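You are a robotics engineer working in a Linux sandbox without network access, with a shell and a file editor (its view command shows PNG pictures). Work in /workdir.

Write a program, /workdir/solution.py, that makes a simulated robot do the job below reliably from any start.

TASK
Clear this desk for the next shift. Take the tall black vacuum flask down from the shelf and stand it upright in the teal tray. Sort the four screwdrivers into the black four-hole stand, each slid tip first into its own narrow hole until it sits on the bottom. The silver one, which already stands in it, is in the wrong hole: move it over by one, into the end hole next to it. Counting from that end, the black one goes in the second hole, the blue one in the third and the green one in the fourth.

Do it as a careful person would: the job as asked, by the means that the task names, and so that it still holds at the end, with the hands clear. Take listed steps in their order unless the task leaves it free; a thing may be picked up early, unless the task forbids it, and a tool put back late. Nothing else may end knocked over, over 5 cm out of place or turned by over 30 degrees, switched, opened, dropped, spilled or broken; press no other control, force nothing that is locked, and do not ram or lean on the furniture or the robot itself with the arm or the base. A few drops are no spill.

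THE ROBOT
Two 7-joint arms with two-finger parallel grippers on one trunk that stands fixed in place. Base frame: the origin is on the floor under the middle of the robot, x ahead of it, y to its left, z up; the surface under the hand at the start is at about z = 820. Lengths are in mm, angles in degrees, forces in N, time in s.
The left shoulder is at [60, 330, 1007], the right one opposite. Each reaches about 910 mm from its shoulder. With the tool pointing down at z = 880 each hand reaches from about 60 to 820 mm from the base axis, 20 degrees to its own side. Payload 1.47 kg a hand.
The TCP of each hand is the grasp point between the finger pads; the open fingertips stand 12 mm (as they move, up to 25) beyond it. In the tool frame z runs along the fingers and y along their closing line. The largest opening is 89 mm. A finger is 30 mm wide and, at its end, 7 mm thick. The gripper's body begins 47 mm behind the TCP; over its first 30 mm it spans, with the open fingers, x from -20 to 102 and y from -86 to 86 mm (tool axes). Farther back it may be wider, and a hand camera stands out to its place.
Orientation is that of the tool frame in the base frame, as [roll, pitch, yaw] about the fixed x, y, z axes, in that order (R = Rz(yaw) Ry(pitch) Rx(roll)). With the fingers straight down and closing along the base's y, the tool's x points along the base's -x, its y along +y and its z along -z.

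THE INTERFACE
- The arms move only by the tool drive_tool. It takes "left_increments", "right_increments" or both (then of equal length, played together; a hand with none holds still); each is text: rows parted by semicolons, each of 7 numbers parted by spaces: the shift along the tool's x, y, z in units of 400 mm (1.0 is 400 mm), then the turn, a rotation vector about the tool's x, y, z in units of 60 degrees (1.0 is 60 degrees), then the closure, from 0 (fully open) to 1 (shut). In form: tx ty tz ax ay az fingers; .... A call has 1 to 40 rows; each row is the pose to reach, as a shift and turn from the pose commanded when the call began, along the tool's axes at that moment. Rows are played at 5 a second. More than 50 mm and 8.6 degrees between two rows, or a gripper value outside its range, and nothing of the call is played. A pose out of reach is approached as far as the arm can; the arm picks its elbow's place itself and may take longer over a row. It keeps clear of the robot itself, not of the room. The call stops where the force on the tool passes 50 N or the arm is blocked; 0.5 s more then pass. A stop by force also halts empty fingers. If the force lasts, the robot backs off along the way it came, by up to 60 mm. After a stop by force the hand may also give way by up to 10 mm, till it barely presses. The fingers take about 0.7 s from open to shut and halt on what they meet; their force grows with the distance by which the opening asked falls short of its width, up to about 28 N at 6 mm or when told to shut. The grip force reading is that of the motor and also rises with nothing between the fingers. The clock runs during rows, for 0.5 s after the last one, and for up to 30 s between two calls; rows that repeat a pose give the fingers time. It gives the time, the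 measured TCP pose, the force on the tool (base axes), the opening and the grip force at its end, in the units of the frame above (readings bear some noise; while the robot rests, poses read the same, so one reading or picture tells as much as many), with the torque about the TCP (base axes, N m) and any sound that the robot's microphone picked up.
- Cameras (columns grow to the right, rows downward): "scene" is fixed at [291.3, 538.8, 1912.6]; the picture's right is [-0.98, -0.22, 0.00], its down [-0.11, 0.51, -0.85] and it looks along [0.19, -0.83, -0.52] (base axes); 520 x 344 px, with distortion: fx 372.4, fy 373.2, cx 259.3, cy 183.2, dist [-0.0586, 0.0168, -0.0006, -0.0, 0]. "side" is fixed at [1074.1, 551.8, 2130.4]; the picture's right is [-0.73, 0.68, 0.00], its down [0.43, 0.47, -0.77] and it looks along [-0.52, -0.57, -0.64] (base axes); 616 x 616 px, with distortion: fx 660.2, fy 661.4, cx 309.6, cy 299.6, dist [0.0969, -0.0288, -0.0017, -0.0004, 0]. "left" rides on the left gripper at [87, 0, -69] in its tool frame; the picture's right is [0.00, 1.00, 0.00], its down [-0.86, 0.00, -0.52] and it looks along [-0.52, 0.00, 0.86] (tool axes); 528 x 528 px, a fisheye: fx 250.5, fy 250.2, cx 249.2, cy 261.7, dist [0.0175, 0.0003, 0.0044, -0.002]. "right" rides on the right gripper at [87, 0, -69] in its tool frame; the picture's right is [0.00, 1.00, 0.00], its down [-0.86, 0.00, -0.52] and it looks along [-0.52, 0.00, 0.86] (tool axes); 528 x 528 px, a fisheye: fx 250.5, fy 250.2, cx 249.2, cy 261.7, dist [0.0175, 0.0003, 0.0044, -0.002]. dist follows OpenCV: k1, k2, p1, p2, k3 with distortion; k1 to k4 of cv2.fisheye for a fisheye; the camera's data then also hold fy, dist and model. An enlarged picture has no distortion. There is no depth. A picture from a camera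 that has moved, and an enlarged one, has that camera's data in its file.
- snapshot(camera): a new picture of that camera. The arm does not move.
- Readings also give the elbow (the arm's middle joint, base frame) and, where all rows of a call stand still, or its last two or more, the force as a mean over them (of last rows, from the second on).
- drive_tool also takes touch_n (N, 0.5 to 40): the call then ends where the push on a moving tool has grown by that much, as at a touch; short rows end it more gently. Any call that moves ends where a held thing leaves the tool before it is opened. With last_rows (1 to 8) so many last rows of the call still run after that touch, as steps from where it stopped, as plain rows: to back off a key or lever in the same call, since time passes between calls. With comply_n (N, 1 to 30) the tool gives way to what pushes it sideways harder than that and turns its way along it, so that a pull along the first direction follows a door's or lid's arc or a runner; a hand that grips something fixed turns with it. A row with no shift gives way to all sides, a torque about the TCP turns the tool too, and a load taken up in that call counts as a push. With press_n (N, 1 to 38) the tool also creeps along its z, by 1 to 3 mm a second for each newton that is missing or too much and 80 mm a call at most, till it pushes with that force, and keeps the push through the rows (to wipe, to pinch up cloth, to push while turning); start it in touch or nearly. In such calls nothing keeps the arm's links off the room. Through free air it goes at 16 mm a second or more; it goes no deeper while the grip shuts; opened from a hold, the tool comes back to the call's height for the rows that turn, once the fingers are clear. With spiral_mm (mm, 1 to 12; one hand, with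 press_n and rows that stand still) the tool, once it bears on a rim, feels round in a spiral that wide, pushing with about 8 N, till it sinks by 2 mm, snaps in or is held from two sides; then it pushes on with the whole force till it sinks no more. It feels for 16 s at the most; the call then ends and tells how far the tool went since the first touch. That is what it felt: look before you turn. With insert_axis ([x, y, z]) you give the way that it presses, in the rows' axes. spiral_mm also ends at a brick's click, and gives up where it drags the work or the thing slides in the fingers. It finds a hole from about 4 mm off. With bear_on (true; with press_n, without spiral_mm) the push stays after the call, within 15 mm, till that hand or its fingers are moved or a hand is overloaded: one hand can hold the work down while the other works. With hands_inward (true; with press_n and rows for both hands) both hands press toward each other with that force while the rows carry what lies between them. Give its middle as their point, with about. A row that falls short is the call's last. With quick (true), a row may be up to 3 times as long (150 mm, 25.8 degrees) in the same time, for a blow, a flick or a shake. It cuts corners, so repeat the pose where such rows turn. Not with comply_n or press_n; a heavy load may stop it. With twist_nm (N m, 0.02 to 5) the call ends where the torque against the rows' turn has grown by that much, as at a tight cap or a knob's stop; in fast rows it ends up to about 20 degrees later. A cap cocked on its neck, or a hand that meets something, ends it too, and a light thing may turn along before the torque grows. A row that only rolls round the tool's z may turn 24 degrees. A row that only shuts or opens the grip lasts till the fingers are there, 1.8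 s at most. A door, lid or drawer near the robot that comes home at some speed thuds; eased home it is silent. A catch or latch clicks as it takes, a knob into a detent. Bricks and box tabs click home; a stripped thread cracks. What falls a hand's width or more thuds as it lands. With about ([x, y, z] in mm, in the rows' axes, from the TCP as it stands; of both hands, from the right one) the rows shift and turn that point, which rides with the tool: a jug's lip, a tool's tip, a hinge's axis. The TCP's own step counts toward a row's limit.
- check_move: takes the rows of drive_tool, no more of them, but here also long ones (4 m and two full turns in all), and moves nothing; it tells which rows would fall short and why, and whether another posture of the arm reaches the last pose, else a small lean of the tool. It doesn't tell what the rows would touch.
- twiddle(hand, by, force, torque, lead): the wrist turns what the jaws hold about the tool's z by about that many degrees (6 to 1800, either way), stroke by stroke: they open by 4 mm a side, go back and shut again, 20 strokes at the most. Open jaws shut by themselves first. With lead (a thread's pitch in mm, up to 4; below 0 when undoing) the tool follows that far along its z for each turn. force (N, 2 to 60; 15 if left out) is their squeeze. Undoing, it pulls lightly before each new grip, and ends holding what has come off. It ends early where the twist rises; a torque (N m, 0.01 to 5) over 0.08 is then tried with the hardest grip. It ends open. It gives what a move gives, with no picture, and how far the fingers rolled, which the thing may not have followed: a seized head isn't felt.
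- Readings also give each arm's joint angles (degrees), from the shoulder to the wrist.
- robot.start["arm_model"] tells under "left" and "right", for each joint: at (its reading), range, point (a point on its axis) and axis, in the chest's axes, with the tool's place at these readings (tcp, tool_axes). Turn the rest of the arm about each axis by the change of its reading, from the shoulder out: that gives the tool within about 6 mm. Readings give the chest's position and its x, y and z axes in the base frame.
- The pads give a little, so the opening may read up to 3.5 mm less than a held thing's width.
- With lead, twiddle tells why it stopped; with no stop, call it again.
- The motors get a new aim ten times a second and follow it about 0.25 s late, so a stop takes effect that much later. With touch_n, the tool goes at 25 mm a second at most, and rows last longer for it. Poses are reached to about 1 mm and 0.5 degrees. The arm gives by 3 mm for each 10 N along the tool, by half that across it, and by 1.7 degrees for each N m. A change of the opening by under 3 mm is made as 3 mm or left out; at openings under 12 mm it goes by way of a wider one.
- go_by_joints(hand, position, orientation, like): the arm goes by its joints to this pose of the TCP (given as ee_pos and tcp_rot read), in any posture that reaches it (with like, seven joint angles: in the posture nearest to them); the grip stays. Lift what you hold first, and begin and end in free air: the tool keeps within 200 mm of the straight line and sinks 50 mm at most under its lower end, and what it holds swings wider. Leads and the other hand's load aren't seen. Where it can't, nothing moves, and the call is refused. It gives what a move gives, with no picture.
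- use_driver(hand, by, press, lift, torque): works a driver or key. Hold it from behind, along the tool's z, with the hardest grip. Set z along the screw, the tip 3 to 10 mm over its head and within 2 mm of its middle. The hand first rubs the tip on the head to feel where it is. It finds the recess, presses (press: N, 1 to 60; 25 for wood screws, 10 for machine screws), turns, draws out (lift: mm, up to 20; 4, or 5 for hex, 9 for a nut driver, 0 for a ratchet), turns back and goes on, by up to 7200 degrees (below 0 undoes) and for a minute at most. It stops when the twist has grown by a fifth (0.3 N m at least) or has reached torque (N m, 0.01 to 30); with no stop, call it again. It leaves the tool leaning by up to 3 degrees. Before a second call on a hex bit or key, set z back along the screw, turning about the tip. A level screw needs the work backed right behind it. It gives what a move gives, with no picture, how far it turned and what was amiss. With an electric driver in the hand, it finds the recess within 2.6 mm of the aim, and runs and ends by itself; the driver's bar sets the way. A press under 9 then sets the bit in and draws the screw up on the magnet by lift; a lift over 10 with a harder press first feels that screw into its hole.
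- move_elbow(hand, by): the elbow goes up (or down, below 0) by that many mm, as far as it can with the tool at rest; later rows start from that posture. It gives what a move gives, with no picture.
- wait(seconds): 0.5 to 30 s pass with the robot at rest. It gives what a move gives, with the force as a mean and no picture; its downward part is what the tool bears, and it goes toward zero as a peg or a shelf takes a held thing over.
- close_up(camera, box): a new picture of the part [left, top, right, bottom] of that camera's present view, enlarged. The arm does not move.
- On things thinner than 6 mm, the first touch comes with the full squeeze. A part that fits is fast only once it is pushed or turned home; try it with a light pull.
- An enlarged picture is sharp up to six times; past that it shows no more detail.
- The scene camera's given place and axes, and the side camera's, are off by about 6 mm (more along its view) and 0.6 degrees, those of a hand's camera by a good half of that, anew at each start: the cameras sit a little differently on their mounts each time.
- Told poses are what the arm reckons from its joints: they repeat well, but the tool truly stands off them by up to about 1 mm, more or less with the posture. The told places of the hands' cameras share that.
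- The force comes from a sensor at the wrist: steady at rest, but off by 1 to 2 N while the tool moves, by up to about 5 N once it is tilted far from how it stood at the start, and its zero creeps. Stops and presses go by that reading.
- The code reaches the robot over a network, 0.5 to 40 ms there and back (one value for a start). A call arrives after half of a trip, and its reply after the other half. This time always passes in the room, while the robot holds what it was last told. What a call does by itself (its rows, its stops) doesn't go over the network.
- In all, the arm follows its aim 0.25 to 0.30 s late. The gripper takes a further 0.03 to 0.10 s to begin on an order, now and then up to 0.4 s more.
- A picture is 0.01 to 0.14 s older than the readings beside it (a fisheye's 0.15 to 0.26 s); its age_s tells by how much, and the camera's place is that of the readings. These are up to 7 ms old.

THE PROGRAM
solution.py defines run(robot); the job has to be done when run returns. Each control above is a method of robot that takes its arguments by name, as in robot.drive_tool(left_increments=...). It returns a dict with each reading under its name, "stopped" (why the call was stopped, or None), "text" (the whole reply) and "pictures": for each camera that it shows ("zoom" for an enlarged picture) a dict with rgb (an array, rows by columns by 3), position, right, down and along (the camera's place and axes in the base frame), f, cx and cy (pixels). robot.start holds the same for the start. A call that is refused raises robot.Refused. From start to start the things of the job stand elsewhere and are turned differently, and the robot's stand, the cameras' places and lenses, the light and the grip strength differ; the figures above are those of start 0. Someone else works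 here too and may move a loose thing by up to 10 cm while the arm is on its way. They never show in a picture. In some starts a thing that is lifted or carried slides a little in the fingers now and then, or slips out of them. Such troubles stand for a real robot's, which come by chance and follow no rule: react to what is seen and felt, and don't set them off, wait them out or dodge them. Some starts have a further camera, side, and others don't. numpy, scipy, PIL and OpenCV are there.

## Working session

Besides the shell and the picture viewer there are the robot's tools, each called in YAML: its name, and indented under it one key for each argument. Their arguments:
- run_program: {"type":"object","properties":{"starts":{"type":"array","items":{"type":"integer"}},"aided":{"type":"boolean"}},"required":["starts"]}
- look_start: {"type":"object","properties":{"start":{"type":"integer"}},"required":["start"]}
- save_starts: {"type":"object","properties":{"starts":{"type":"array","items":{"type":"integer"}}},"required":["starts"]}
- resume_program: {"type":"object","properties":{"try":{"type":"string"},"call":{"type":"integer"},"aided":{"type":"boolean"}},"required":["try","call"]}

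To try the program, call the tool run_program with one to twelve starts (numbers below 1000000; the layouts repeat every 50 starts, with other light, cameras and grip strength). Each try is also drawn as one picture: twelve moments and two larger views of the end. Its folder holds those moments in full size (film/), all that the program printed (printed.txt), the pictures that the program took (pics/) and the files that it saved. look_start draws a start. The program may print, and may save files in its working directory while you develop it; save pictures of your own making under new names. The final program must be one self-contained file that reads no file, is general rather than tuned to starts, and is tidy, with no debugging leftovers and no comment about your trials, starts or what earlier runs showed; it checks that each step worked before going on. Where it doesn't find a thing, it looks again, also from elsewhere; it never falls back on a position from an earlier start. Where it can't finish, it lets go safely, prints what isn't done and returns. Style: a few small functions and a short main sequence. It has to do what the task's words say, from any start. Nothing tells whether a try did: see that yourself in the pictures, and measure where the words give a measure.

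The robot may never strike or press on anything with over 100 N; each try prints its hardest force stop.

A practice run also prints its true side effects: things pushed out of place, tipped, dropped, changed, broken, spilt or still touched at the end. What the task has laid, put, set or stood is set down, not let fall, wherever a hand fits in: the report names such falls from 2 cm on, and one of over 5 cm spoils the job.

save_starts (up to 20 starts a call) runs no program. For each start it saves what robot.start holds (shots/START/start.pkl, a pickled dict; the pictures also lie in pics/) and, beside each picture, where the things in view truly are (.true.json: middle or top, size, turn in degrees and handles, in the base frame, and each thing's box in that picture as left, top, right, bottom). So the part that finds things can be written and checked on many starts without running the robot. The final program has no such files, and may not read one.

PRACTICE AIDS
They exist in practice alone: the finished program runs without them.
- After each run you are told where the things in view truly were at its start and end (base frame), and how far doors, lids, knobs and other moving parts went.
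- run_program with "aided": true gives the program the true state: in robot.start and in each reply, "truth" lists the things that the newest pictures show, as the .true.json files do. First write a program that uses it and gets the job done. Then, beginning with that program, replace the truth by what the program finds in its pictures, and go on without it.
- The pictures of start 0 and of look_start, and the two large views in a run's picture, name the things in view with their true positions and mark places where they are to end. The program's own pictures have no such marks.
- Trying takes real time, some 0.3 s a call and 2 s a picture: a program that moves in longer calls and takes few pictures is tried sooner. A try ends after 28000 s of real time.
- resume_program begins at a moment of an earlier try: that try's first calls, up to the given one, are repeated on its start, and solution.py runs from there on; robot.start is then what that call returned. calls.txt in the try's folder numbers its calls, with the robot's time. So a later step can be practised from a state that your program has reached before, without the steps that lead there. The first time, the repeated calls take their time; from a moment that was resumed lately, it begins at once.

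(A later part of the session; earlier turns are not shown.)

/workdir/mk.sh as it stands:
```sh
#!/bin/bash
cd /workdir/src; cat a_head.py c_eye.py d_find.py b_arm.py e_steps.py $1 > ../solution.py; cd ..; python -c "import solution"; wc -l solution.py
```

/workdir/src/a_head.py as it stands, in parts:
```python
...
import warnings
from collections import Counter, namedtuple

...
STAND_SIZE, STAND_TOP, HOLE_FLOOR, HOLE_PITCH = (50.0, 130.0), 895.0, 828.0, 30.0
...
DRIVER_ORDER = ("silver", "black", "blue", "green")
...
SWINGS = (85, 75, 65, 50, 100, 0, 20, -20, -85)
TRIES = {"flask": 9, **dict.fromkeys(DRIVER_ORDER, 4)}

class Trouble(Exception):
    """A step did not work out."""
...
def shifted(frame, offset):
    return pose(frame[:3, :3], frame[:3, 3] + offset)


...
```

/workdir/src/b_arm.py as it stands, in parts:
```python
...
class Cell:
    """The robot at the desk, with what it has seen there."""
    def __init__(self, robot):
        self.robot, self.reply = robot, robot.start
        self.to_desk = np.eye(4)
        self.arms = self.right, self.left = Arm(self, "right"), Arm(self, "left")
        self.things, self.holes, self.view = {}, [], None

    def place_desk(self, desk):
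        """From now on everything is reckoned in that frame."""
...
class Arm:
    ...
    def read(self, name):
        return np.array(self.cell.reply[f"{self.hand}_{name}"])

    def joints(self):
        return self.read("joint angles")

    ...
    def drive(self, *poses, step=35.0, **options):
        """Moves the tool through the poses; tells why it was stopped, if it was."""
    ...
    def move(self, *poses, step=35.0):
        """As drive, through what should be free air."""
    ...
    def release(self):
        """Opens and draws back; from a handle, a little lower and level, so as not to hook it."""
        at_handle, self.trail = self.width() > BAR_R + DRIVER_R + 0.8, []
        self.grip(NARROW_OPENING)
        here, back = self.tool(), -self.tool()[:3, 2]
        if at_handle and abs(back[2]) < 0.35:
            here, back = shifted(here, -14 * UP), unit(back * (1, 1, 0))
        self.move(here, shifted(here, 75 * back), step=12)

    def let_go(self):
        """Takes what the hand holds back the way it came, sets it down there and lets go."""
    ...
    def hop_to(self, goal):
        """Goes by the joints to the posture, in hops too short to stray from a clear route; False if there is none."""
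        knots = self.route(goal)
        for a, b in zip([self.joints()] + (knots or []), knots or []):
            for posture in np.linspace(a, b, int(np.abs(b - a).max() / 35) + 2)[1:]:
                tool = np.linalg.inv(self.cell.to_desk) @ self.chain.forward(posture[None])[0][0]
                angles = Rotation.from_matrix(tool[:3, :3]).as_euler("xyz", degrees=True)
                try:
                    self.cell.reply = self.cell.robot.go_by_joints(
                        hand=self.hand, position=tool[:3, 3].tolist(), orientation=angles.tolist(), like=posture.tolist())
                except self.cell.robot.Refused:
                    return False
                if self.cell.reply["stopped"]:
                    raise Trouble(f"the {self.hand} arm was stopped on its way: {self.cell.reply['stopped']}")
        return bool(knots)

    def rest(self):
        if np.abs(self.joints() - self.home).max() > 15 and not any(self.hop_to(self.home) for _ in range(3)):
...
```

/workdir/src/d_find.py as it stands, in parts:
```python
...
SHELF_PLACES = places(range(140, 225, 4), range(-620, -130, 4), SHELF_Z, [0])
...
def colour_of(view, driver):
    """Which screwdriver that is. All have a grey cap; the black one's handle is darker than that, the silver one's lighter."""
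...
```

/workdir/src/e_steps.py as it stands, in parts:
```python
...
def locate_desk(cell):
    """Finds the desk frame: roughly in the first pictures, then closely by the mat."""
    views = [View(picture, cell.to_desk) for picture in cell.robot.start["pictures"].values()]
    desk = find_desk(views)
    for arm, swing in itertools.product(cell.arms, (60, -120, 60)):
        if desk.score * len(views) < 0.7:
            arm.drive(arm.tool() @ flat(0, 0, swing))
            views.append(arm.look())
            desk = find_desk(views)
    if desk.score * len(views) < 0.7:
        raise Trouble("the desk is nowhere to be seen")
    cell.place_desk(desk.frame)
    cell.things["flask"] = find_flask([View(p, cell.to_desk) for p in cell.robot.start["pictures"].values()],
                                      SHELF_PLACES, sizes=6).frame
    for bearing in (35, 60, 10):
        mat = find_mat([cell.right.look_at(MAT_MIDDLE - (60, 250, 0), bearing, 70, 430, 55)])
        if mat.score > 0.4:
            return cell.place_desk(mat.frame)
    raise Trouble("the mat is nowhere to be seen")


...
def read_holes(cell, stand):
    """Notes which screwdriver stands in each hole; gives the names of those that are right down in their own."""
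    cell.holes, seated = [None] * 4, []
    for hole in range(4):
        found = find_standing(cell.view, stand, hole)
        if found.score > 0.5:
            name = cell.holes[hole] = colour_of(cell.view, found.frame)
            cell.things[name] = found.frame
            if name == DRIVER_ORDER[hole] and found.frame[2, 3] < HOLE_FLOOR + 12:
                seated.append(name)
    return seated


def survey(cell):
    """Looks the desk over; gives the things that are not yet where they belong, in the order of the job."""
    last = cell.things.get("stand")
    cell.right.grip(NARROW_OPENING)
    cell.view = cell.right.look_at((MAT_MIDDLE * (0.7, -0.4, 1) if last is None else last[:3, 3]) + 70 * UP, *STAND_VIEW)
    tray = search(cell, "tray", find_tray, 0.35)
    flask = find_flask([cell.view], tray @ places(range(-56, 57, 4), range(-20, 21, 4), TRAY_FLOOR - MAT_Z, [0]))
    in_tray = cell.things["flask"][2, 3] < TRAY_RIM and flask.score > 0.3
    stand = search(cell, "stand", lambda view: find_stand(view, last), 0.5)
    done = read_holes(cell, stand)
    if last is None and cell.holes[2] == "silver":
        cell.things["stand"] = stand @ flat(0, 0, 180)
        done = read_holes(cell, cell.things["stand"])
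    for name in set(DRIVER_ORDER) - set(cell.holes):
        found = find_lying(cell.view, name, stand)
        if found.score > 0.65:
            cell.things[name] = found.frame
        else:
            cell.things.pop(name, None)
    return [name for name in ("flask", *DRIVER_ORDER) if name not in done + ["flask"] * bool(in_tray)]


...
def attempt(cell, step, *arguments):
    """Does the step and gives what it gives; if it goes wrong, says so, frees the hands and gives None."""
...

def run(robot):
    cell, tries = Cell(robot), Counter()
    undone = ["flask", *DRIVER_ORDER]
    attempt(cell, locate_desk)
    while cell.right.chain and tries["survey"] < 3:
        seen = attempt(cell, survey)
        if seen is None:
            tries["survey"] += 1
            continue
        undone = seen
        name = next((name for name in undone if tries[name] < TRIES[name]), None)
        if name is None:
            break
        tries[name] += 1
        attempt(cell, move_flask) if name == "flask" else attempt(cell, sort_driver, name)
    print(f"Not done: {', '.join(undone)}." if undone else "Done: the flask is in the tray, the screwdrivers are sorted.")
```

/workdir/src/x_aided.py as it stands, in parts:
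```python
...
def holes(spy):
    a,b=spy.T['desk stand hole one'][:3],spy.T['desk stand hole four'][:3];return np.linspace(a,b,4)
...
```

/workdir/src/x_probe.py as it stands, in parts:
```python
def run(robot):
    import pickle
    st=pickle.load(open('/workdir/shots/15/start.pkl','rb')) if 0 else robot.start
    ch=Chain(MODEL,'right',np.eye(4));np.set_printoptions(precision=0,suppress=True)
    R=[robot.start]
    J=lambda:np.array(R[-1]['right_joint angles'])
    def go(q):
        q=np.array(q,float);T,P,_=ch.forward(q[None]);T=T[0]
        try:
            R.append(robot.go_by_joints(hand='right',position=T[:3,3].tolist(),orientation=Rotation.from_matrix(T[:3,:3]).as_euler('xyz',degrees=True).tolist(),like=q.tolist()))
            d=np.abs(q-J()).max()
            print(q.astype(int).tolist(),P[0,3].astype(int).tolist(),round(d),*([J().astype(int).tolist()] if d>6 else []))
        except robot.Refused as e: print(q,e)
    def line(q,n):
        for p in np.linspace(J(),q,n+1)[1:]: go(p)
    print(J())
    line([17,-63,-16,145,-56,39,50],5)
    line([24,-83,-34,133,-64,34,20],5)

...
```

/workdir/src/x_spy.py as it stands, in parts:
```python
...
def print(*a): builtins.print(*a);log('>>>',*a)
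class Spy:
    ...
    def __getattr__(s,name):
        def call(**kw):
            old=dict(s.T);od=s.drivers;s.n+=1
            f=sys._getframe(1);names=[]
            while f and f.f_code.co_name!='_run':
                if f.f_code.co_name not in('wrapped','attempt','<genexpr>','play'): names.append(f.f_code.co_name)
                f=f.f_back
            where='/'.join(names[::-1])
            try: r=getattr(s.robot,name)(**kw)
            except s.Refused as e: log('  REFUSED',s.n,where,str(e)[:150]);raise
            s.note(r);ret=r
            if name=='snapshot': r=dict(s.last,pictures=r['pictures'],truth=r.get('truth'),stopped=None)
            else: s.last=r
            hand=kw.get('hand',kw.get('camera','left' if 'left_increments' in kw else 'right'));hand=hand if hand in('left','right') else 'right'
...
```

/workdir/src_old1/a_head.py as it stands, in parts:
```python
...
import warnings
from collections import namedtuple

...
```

resume_program:
  try: "019_start15"
  call: 10

```text
start 15: the program ran to its end; ended at 25 s after 10 calls; force stops 0; side effects: none; picture: runs/021_start15/film.png
truly, at the start (base frame, mm): vacuum flask middle [528.0, -707.0, 1416.0], turned -127.0 degrees; job tray middle [771.0, -346.0, 836.0], turned -135.0 degrees; screwdriver middle [622.0, -471.0, 890.0], turned -135.0 degrees; desk stand hole one top [640.0, -449.0, 828.0], turned -135.0 degrees; screwdriver middle [473.0, -515.0, 826.0], turned -135.0 degrees; desk stand hole two top [619.0, -470.0, 828.0], turned -135.0 degrees; screwdriver middle [437.0, -550.0, 826.0], turned -135.0 degrees; desk stand hole three top [598.0, -491.0, 828.0], turned -135.0 degrees; screwdriver middle [402.0, -586.0, 826.0], turned -135.0 degrees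; desk stand hole four top [576.0, -513.0, 828.0], turned -135.0 degrees; light bar wall switch middle [398.0, -879.0, 1067.0], turned to 12.0 degrees (shut -12.0, open 12.0); solder reel middle [226.0, -1117.0, 1353.0], turned -135.0 degrees; ceramic fuse middle [64.0, -771.0, 824.0], turned -115.0 degrees; solder reel middle [226.0, -1117.0, 1379.0], turned -95.0 degrees; lithium cell middle [230.0, -930.0, 852.0], turned -135.0 degrees; contact plate middle [106.0, -884.0, 832.0], turned -135.0 degrees
truly, at the end (base frame, mm): vacuum flask middle [528.0, -707.0, 1416.0], turned -127.0 degrees; job tray middle [771.0, -346.0, 836.0], turned -135.0 degrees; screwdriver middle [622.0, -471.0, 890.0], turned -135.0 degrees; desk stand hole one top [640.0, -449.0, 828.0], turned -135.0 degrees; screwdriver middle [473.0, -515.0, 826.0], turned -135.0 degrees; desk stand hole two top [619.0, -470.0, 828.0], turned -135.0 degrees; screwdriver middle [437.0, -550.0, 826.0], turned -135.0 degrees; desk stand hole three top [598.0, -491.0, 828.0], turned -135.0 degrees; screwdriver middle [402.0, -586.0, 826.0], turned -135.0 degrees; desk stand hole four top [576.0, -513.0, 828.0], turned -135.0 degrees; shelf power supply output button middle [611.0, -459.0, 1378.0], slid to -0.0 (shut 0.0, open 3.0); shelf power supply voltage dial middle [645.0, -415.0, 1374.0], turned to 120.0 degrees (shut 0.0, open 240.0); shelf power supply power switch middle [659.0, -410.0, 1335.0], turned to 12.0 degrees (shut -12.0, open 12.0); shelf power supply middle [713.0, -521.0, 1390.0], turned -135.0 degrees; light bar wall switch middle [398.0, -879.0, 1067.0], turned to 12.0 degrees (shut -12.0, open 12.0); bagged screen middle [744.0, -537.0, 1475.0], turned -139.0 degrees
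truly, parts that move: light bar wall switch turns from -12 (shut) to 12 (open) degrees: 12 at the start, 12 to 12 on the way, 12 at the end; shelf power supply output button slides from 0 (shut) to 3 (open) mm: -0 at the start, -0 to -0 on the way, -0 at the end; shelf power supply power switch turns from -12 (shut) to 12 (open) degrees: 12 at the start, 12 to 12 on the way, 12 at the end; shelf power supply voltage dial turns from 0 (shut) to 240 (open) degrees: 120 at the start, 120 to 120 on the way, 120 at the end; wide rework station iron heat dial turns from 0 (shut) to 240 (open) degrees: 0 at the start, 0 to 0 on the way, 0 at the end
[ 11. -44.   2. 158. -49.  44.  79.]
[11, -47, -1, 155, -50, 43, 73] [-117, -368, 1242] 1
[13, -51, -5, 152, -51, 42, 67] [-130, -379, 1230] 0
[14, -55, -8, 150, -53, 41, 61] [-142, -390, 1216] 1
[15, -59, -12, 147, -54, 40, 55] [-153, -401, 1201] 2
[17, -63, -16, 145, -56, 39, 50] [-163, -413, 1184] 1
[17, -66, -19, 142, -57, 37, 43] [-172, -423, 1167] 1
[19, -70, -23, 140, -58, 36, 37] [-179, -436, 1148] 2
[20, -74, -26, 137, -60, 35, 31] [-184, -448, 1128] 1
[22, -78, -30, 135, -62, 34, 25] [-187, -461, 1107] 4
[24, -83, -34, 133, -64, 34, 20] [-188, -472, 1085] 8 [18, -79, -34, 133, -56, 28, 15]
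```

```bash
cd /workdir && python - <<'E'
s=open('src/x_probe.py').read()
a=s.index('    print(J())');b=s.index('\nMODEL=')
s=s[:a]+'''    q0=J()
    for n in (3,2):
        print('n',n)
        line([17,-63,-16,145,-56,39,50],n)
        line([24,-83,-34,133,-64,34,20],n)
        line([17,-63,-16,145,-56,39,50],n)
        line(q0,n)
    print('n',1)
    line([17,-63,-16,145,-56,39,50],1)
    line([17,-63,-16,145,-56,39,50],1)
    line([17,-63,-16,145,-56,39,50],3)
    line([24,-83,-34,133,-64,34,20],1)
'''+s[b:]
open('src/x_probe.py','w').write(s)
E
./mk.sh x_probe.py
```

```text
1094 solution.py
```

resume_program:
  try: "019_start15"
  call: 10

```text
start 15: the program ran to its end; ended at 47 s after 26 calls; force stops 0; side effects: none; picture: runs/022_start15/film.png
truly, at the start (base frame, mm): vacuum flask middle [528.0, -707.0, 1416.0], turned -127.0 degrees; job tray middle [771.0, -346.0, 836.0], turned -135.0 degrees; screwdriver middle [622.0, -471.0, 890.0], turned -135.0 degrees; desk stand hole one top [640.0, -449.0, 828.0], turned -135.0 degrees; screwdriver middle [473.0, -515.0, 826.0], turned -135.0 degrees; desk stand hole two top [619.0, -470.0, 828.0], turned -135.0 degrees; screwdriver middle [437.0, -550.0, 826.0], turned -135.0 degrees; desk stand hole three top [598.0, -491.0, 828.0], turned -135.0 degrees; screwdriver middle [402.0, -586.0, 826.0], turned -135.0 degrees; desk stand hole four top [576.0, -513.0, 828.0], turned -135.0 degrees; light bar wall switch middle [398.0, -879.0, 1067.0], turned to 12.0 degrees (shut -12.0, open 12.0); solder reel middle [226.0, -1117.0, 1353.0], turned -135.0 degrees; ceramic fuse middle [64.0, -771.0, 824.0], turned -115.0 degrees; solder reel middle [226.0, -1117.0, 1379.0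], turned -95.0 degrees; lithium cell middle [230.0, -930.0, 852.0], turned -135.0 degrees; contact plate middle [106.0, -884.0, 832.0], turned -135.0 degrees
truly, at the end (base frame, mm): vacuum flask middle [528.0, -707.0, 1416.0], turned -127.0 degrees; job tray middle [771.0, -346.0, 836.0], turned -135.0 degrees; screwdriver middle [622.0, -471.0, 890.0], turned -135.0 degrees; desk stand hole one top [640.0, -449.0, 828.0], turned -135.0 degrees; screwdriver middle [473.0, -515.0, 826.0], turned -135.0 degrees; desk stand hole two top [619.0, -470.0, 828.0], turned -135.0 degrees; screwdriver middle [437.0, -550.0, 826.0], turned -135.0 degrees; desk stand hole three top [598.0, -491.0, 828.0], turned -135.0 degrees; screwdriver middle [402.0, -586.0, 826.0], turned -135.0 degrees; desk stand hole four top [576.0, -513.0, 828.0], turned -135.0 degrees; shelf power supply output button middle [611.0, -459.0, 1378.0], slid to -0.0 (shut 0.0, open 3.0); shelf power supply voltage dial middle [645.0, -415.0, 1374.0], turned to 120.0 degrees (shut 0.0, open 240.0); shelf power supply power switch middle [659.0, -410.0, 1335.0], turned to 12.0 degrees (shut -12.0, open 12.0); shelf power supply middle [713.0, -521.0, 1390.0], turned -135.0 degrees; light bar wall switch middle [398.0, -879.0, 1067.0], turned to 12.0 degrees (shut -12.0, open 12.0); bagged screen middle [744.0, -537.0, 1475.0], turned -139.0 degrees
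truly, parts that move: light bar wall switch turns from -12 (shut) to 12 (open) degrees: 12 at the start, 12 to 12 on the way, 12 at the end; shelf power supply power switch turns from -12 (shut) to 12 (open) degrees: 12 at the start, 12 to 12 on the way, 12 at the end; shelf power supply output button slides from 0 (shut) to 3 (open) mm: -0 at the start, -0 to -0 on the way, -0 at the end; shelf power supply voltage dial turns from 0 (shut) to 240 (open) degrees: 120 at the start, 120 to 120 on the way, 120 at the end; wide rework station iron heat dial turns from 0 (shut) to 240 (open) degrees: 0 at the start, 0 to 0 on the way, 0 at the end
n 3
[12, -50, -3, 153, -51, 42, 69] [-126, -375, 1234] 1
[14, -56, -9, 149, -53, 40, 59] [-146, -394, 1211] 0
[17, -63, -16, 145, -56, 39, 50] [-163, -413, 1184] 1
[18, -69, -21, 141, -57, 36, 39] [-178, -429, 1155] 1
[21, -76, -27, 137, -60, 35, 29] [-186, -451, 1121] 2
[24, -83, -34, 133, -64, 34, 20] [-188, -472, 1085] 5
[18, -74, -28, 137, -57, 32, 28] [-187, -440, 1129] 1
[17, -68, -22, 141, -56, 35, 39] [-176, -427, 1158] 1
[17, -63, -16, 145, -56, 39, 50] [-163, -413, 1184] 2
[13, -56, -9, 149, -52, 40, 59] [-147, -390, 1212] 1
[12, -50, -3, 153, -50, 42, 69] [-126, -373, 1234] 1
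[10, -43, 2, 157, -48, 44, 79] [-102, -358, 1254] 0
n 2
[13, -53, -6, 151, -52, 41, 64] [-136, -384, 1223] 1
[17, -63, -16, 145, -56, 39, 50] [-163, -413, 1184] 1
[20, -72, -24, 139, -59, 36, 34] [-181, -442, 1138] 2
[24, -83, -34, 133, -64, 34, 20] [-188, -472, 1085] 6 [19, -79, -34, 133, -57, 29, 16]
[18, -71, -25, 139, -56, 34, 33] [-182, -432, 1145] 2
[17, -63, -16, 145, -56, 39, 50] [-163, -413, 1184] 1
[13, -53, -6, 151, -52, 41, 64] [-137, -383, 1223] 1
[10, -43, 2, 157, -48, 44, 79] [-102, -358, 1254] 1
n 1
[17, -63, -16, 145, -56, 39, 50] [-163, -413, 1184] 32 [-7, -60, -3, 148, -24, 25, 27]
[17, -63, -16, 145, -56, 39, 50] [-163, -413, 1184] 1
[16, -62, -15, 145, -55, 38, 50] [-163, -411, 1185] 0
[16, -62, -15, 145, -55, 38, 50] [-163, -412, 1185] 1
[17, -63, -16, 145, -56, 39, 50] [-163, -413, 1184] 1
[24, -83, -34, 133, -64, 34, 20] [-188, -472, 1085] 84 [-38, -32, -31, 110, -114, -50, 101]
```

```bash
cd /workdir && cp -r src src_v2 && python - <<'E'
import re
def sub(f,a,b):
    s=open(f).read();assert s.count(a)==1,(f,a,s.count(a));open(f,'w').write(s.replace(a,b))
sub('src/b_arm.py','''int(np.abs(b - a).max() / 35) + 2)''','''int(np.abs(b - a).max() / 16) + 2)''')
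sub('src/b_arm.py','''was stopped on its way: {self.cell.reply['stopped']}")
        return bool(knots)''','''was stopped on its way: {self.cell.reply['stopped']}")
                if np.abs(self.joints() - posture).max() > 25:
                    return False
        return bool(knots)''')
sub('src/b_arm.py','''        self.move(here, shifted(here, 75 * back), step=12)''','''        self.drive(here, shifted(here, 75 * back), step=12)''')
sub('src/a_head.py','''TRIES = {"flask": 9, **dict.fromkeys(DRIVER_ORDER, 4)}''','''TRIES = 9 * ["flask"] + 2 * [name for name in DRIVER_ORDER for _ in range(2)]''')
sub('src/a_head.py','from collections import Counter, namedtuple','from collections import namedtuple')
s=open('src/e_steps.py').read()
s=s[:s.index('def run(robot):')]+'''def run(robot):
    cell, tries, undone = Cell(robot), list(TRIES), ["flask", *DRIVER_ORDER]
    if any(attempt(cell, locate_desk) for _ in range(2)):
        for _ in range(len(TRIES) + 1):
            seen = attempt(cell, survey)
            if seen is None:
                continue
            undone = seen
            name = next((name for name in tries if name in undone), None)
            if name is None:
                break
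            tries.remove(name)
            attempt(cell, move_flask if name == "flask" else partial(sort_driver, name=name))
    print(f"Not done: {', '.join(undone)}." if undone else "Done: the flask is in the tray, the screwdrivers are sorted.")
'''
open('src/e_steps.py','w').write(s)
E
sed -n 1,25p src/e_steps.py >/dev/null; tail -32 src/e_steps.py
```

```text
    cell.things[name] = upright(cell.things["stand"], sorting.hole, 0)
    arm.release()


# ---------------------------------------------------------------- the job

def attempt(cell, step, *arguments):
    """Does the step and gives what it gives; if it goes wrong, says so, frees the hands and gives None."""
    try:
        return step(cell, *arguments)
    except (Trouble, cell.robot.Refused) as trouble:
        print(f"Trouble: {trouble}.")
    for arm in cell.arms:
        with contextlib.suppress(Trouble, cell.robot.Refused):
            arm.let_go()
    return None


def run(robot):
    cell, tries, undone = Cell(robot), list(TRIES), ["flask", *DRIVER_ORDER]
    if any(attempt(cell, locate_desk) for _ in range(2)):
        for _ in range(len(TRIES) + 1):
            seen = attempt(cell, survey)
            if seen is None:
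                continue
            undone = seen
            name = next((name for name in tries if name in undone), None)
            if name is None:
                break
            tries.remove(name)
            attempt(cell, move_flask if name == "flask" else partial(sort_driver, name=name))
    print(f"Not done: {', '.join(undone)}." if undone else "Done: the flask is in the tray, the screwdrivers are sorted.")
```

```bash
cd /workdir && python - <<'E'
def sub(f,a,b):
    s=open(f).read();assert s.count(a)==1,(f,a,s.count(a));open(f,'w').write(s.replace(a,b))
sub('src/a_head.py','''TRIES = 9 * ["flask"] + 2 * [name for name in DRIVER_ORDER for _ in range(2)]\n''','')
sub('src/b_arm.py','''        self.things, self.holes, self.view = {}, [], None
''','''        self.things, self.holes, self.view = {}, [], None
        self.undone = ["flask", *DRIVER_ORDER]
''')
E='src/e_steps.py'
sub(E,'''    """Finds the desk frame: roughly in the first pictures, then closely by the mat."""''','''    """Finds the desk frame and the flask roughly, in the first pictures or with the hands turned."""''')
sub(E,'''                                      SHELF_PLACES, sizes=6).frame
    for bearing''','''                                      SHELF_PLACES, sizes=6).frame


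def locate_mat(cell):
    """Sets the desk frame exactly, by a close look at the mat."""
    for bearing''')
sub(E,'''        if found.score > 0.5:
            name = cell.holes[hole] = colour_of(cell.view, found.frame)
            cell.things[name] = found.frame
            if name == DRIVER_ORDER[hole] and found.frame[2, 3] < HOLE_FLOOR + 12:
                seated.append(name)
''','''        name = found.score > 0.5 and colour_of(cell.view, found.frame)
        if name:
            cell.holes[hole], cell.things[name] = name, found.frame
        if name == DRIVER_ORDER[hole] and found.frame[2, 3] < HOLE_FLOOR + 12:
            seated.append(name)
''')
sub(E,'''gives the things that are not yet where they belong, in the order of the job."""''','''notes where the things are, and which are not yet where they belong."""''')
sub(E,'''    return [name for name in ("flask", *DRIVER_ORDER) if name not in done + ["flask"] * bool(in_tray)]''','''    cell.undone = ([] if in_tray else ["flask"]) + [name for name in DRIVER_ORDER if name not in done]''')
s=open(E).read()
s=s[:s.index('def attempt(')]+'''def attempt(cell, step, *arguments):
    """Does the step and tells whether it worked; if it did not, says why and frees the hands."""
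    try:
        step(cell, *arguments)
        return True
    except (Trouble, cell.robot.Refused) as trouble:
        print(f"Trouble: {trouble}.")
    for arm in cell.arms:
        with contextlib.suppress(Trouble, cell.robot.Refused):
            arm.let_go()
    return False


def insist(cell, step):
    """Repeats a step without which nothing can go on."""
    if not any(attempt(cell, step) for _ in range(3)):
        raise Trouble("the job cannot go on")


def put_away(cell, name, tries, step, *arguments):
    """Repeats the step till a look over the desk shows that thing where it belongs."""
    for _ in range(tries):
        if name in cell.undone:
            attempt(cell, step, *arguments)
            insist(cell, survey)


def run(robot):
    cell = Cell(robot)
    with contextlib.suppress(Trouble):
        for step in (locate_desk, locate_mat, survey):
            insist(cell, step)
        for _ in range(2):
            put_away(cell, "flask", 8, move_flask)
            for name in DRIVER_ORDER:
                put_away(cell, name, 2, sort_driver, name)
    if cell.undone:
        print(f"Not done: {', '.join(cell.undone)}.")
    else:
        print("Done: the flask stands in the tray and the screwdrivers are sorted.")
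'''
open(E,'w').write(s)
E
sed -i "s/if f.f_code.co_name not in('wrapped','attempt','<genexpr>','play')/if f.f_code.co_name not in('wrapped','attempt','<genexpr>','play','insist','put_away')/" src/x_spy.py; ./mk.sh x_spy.py
```

```text
1189 solution.py
```

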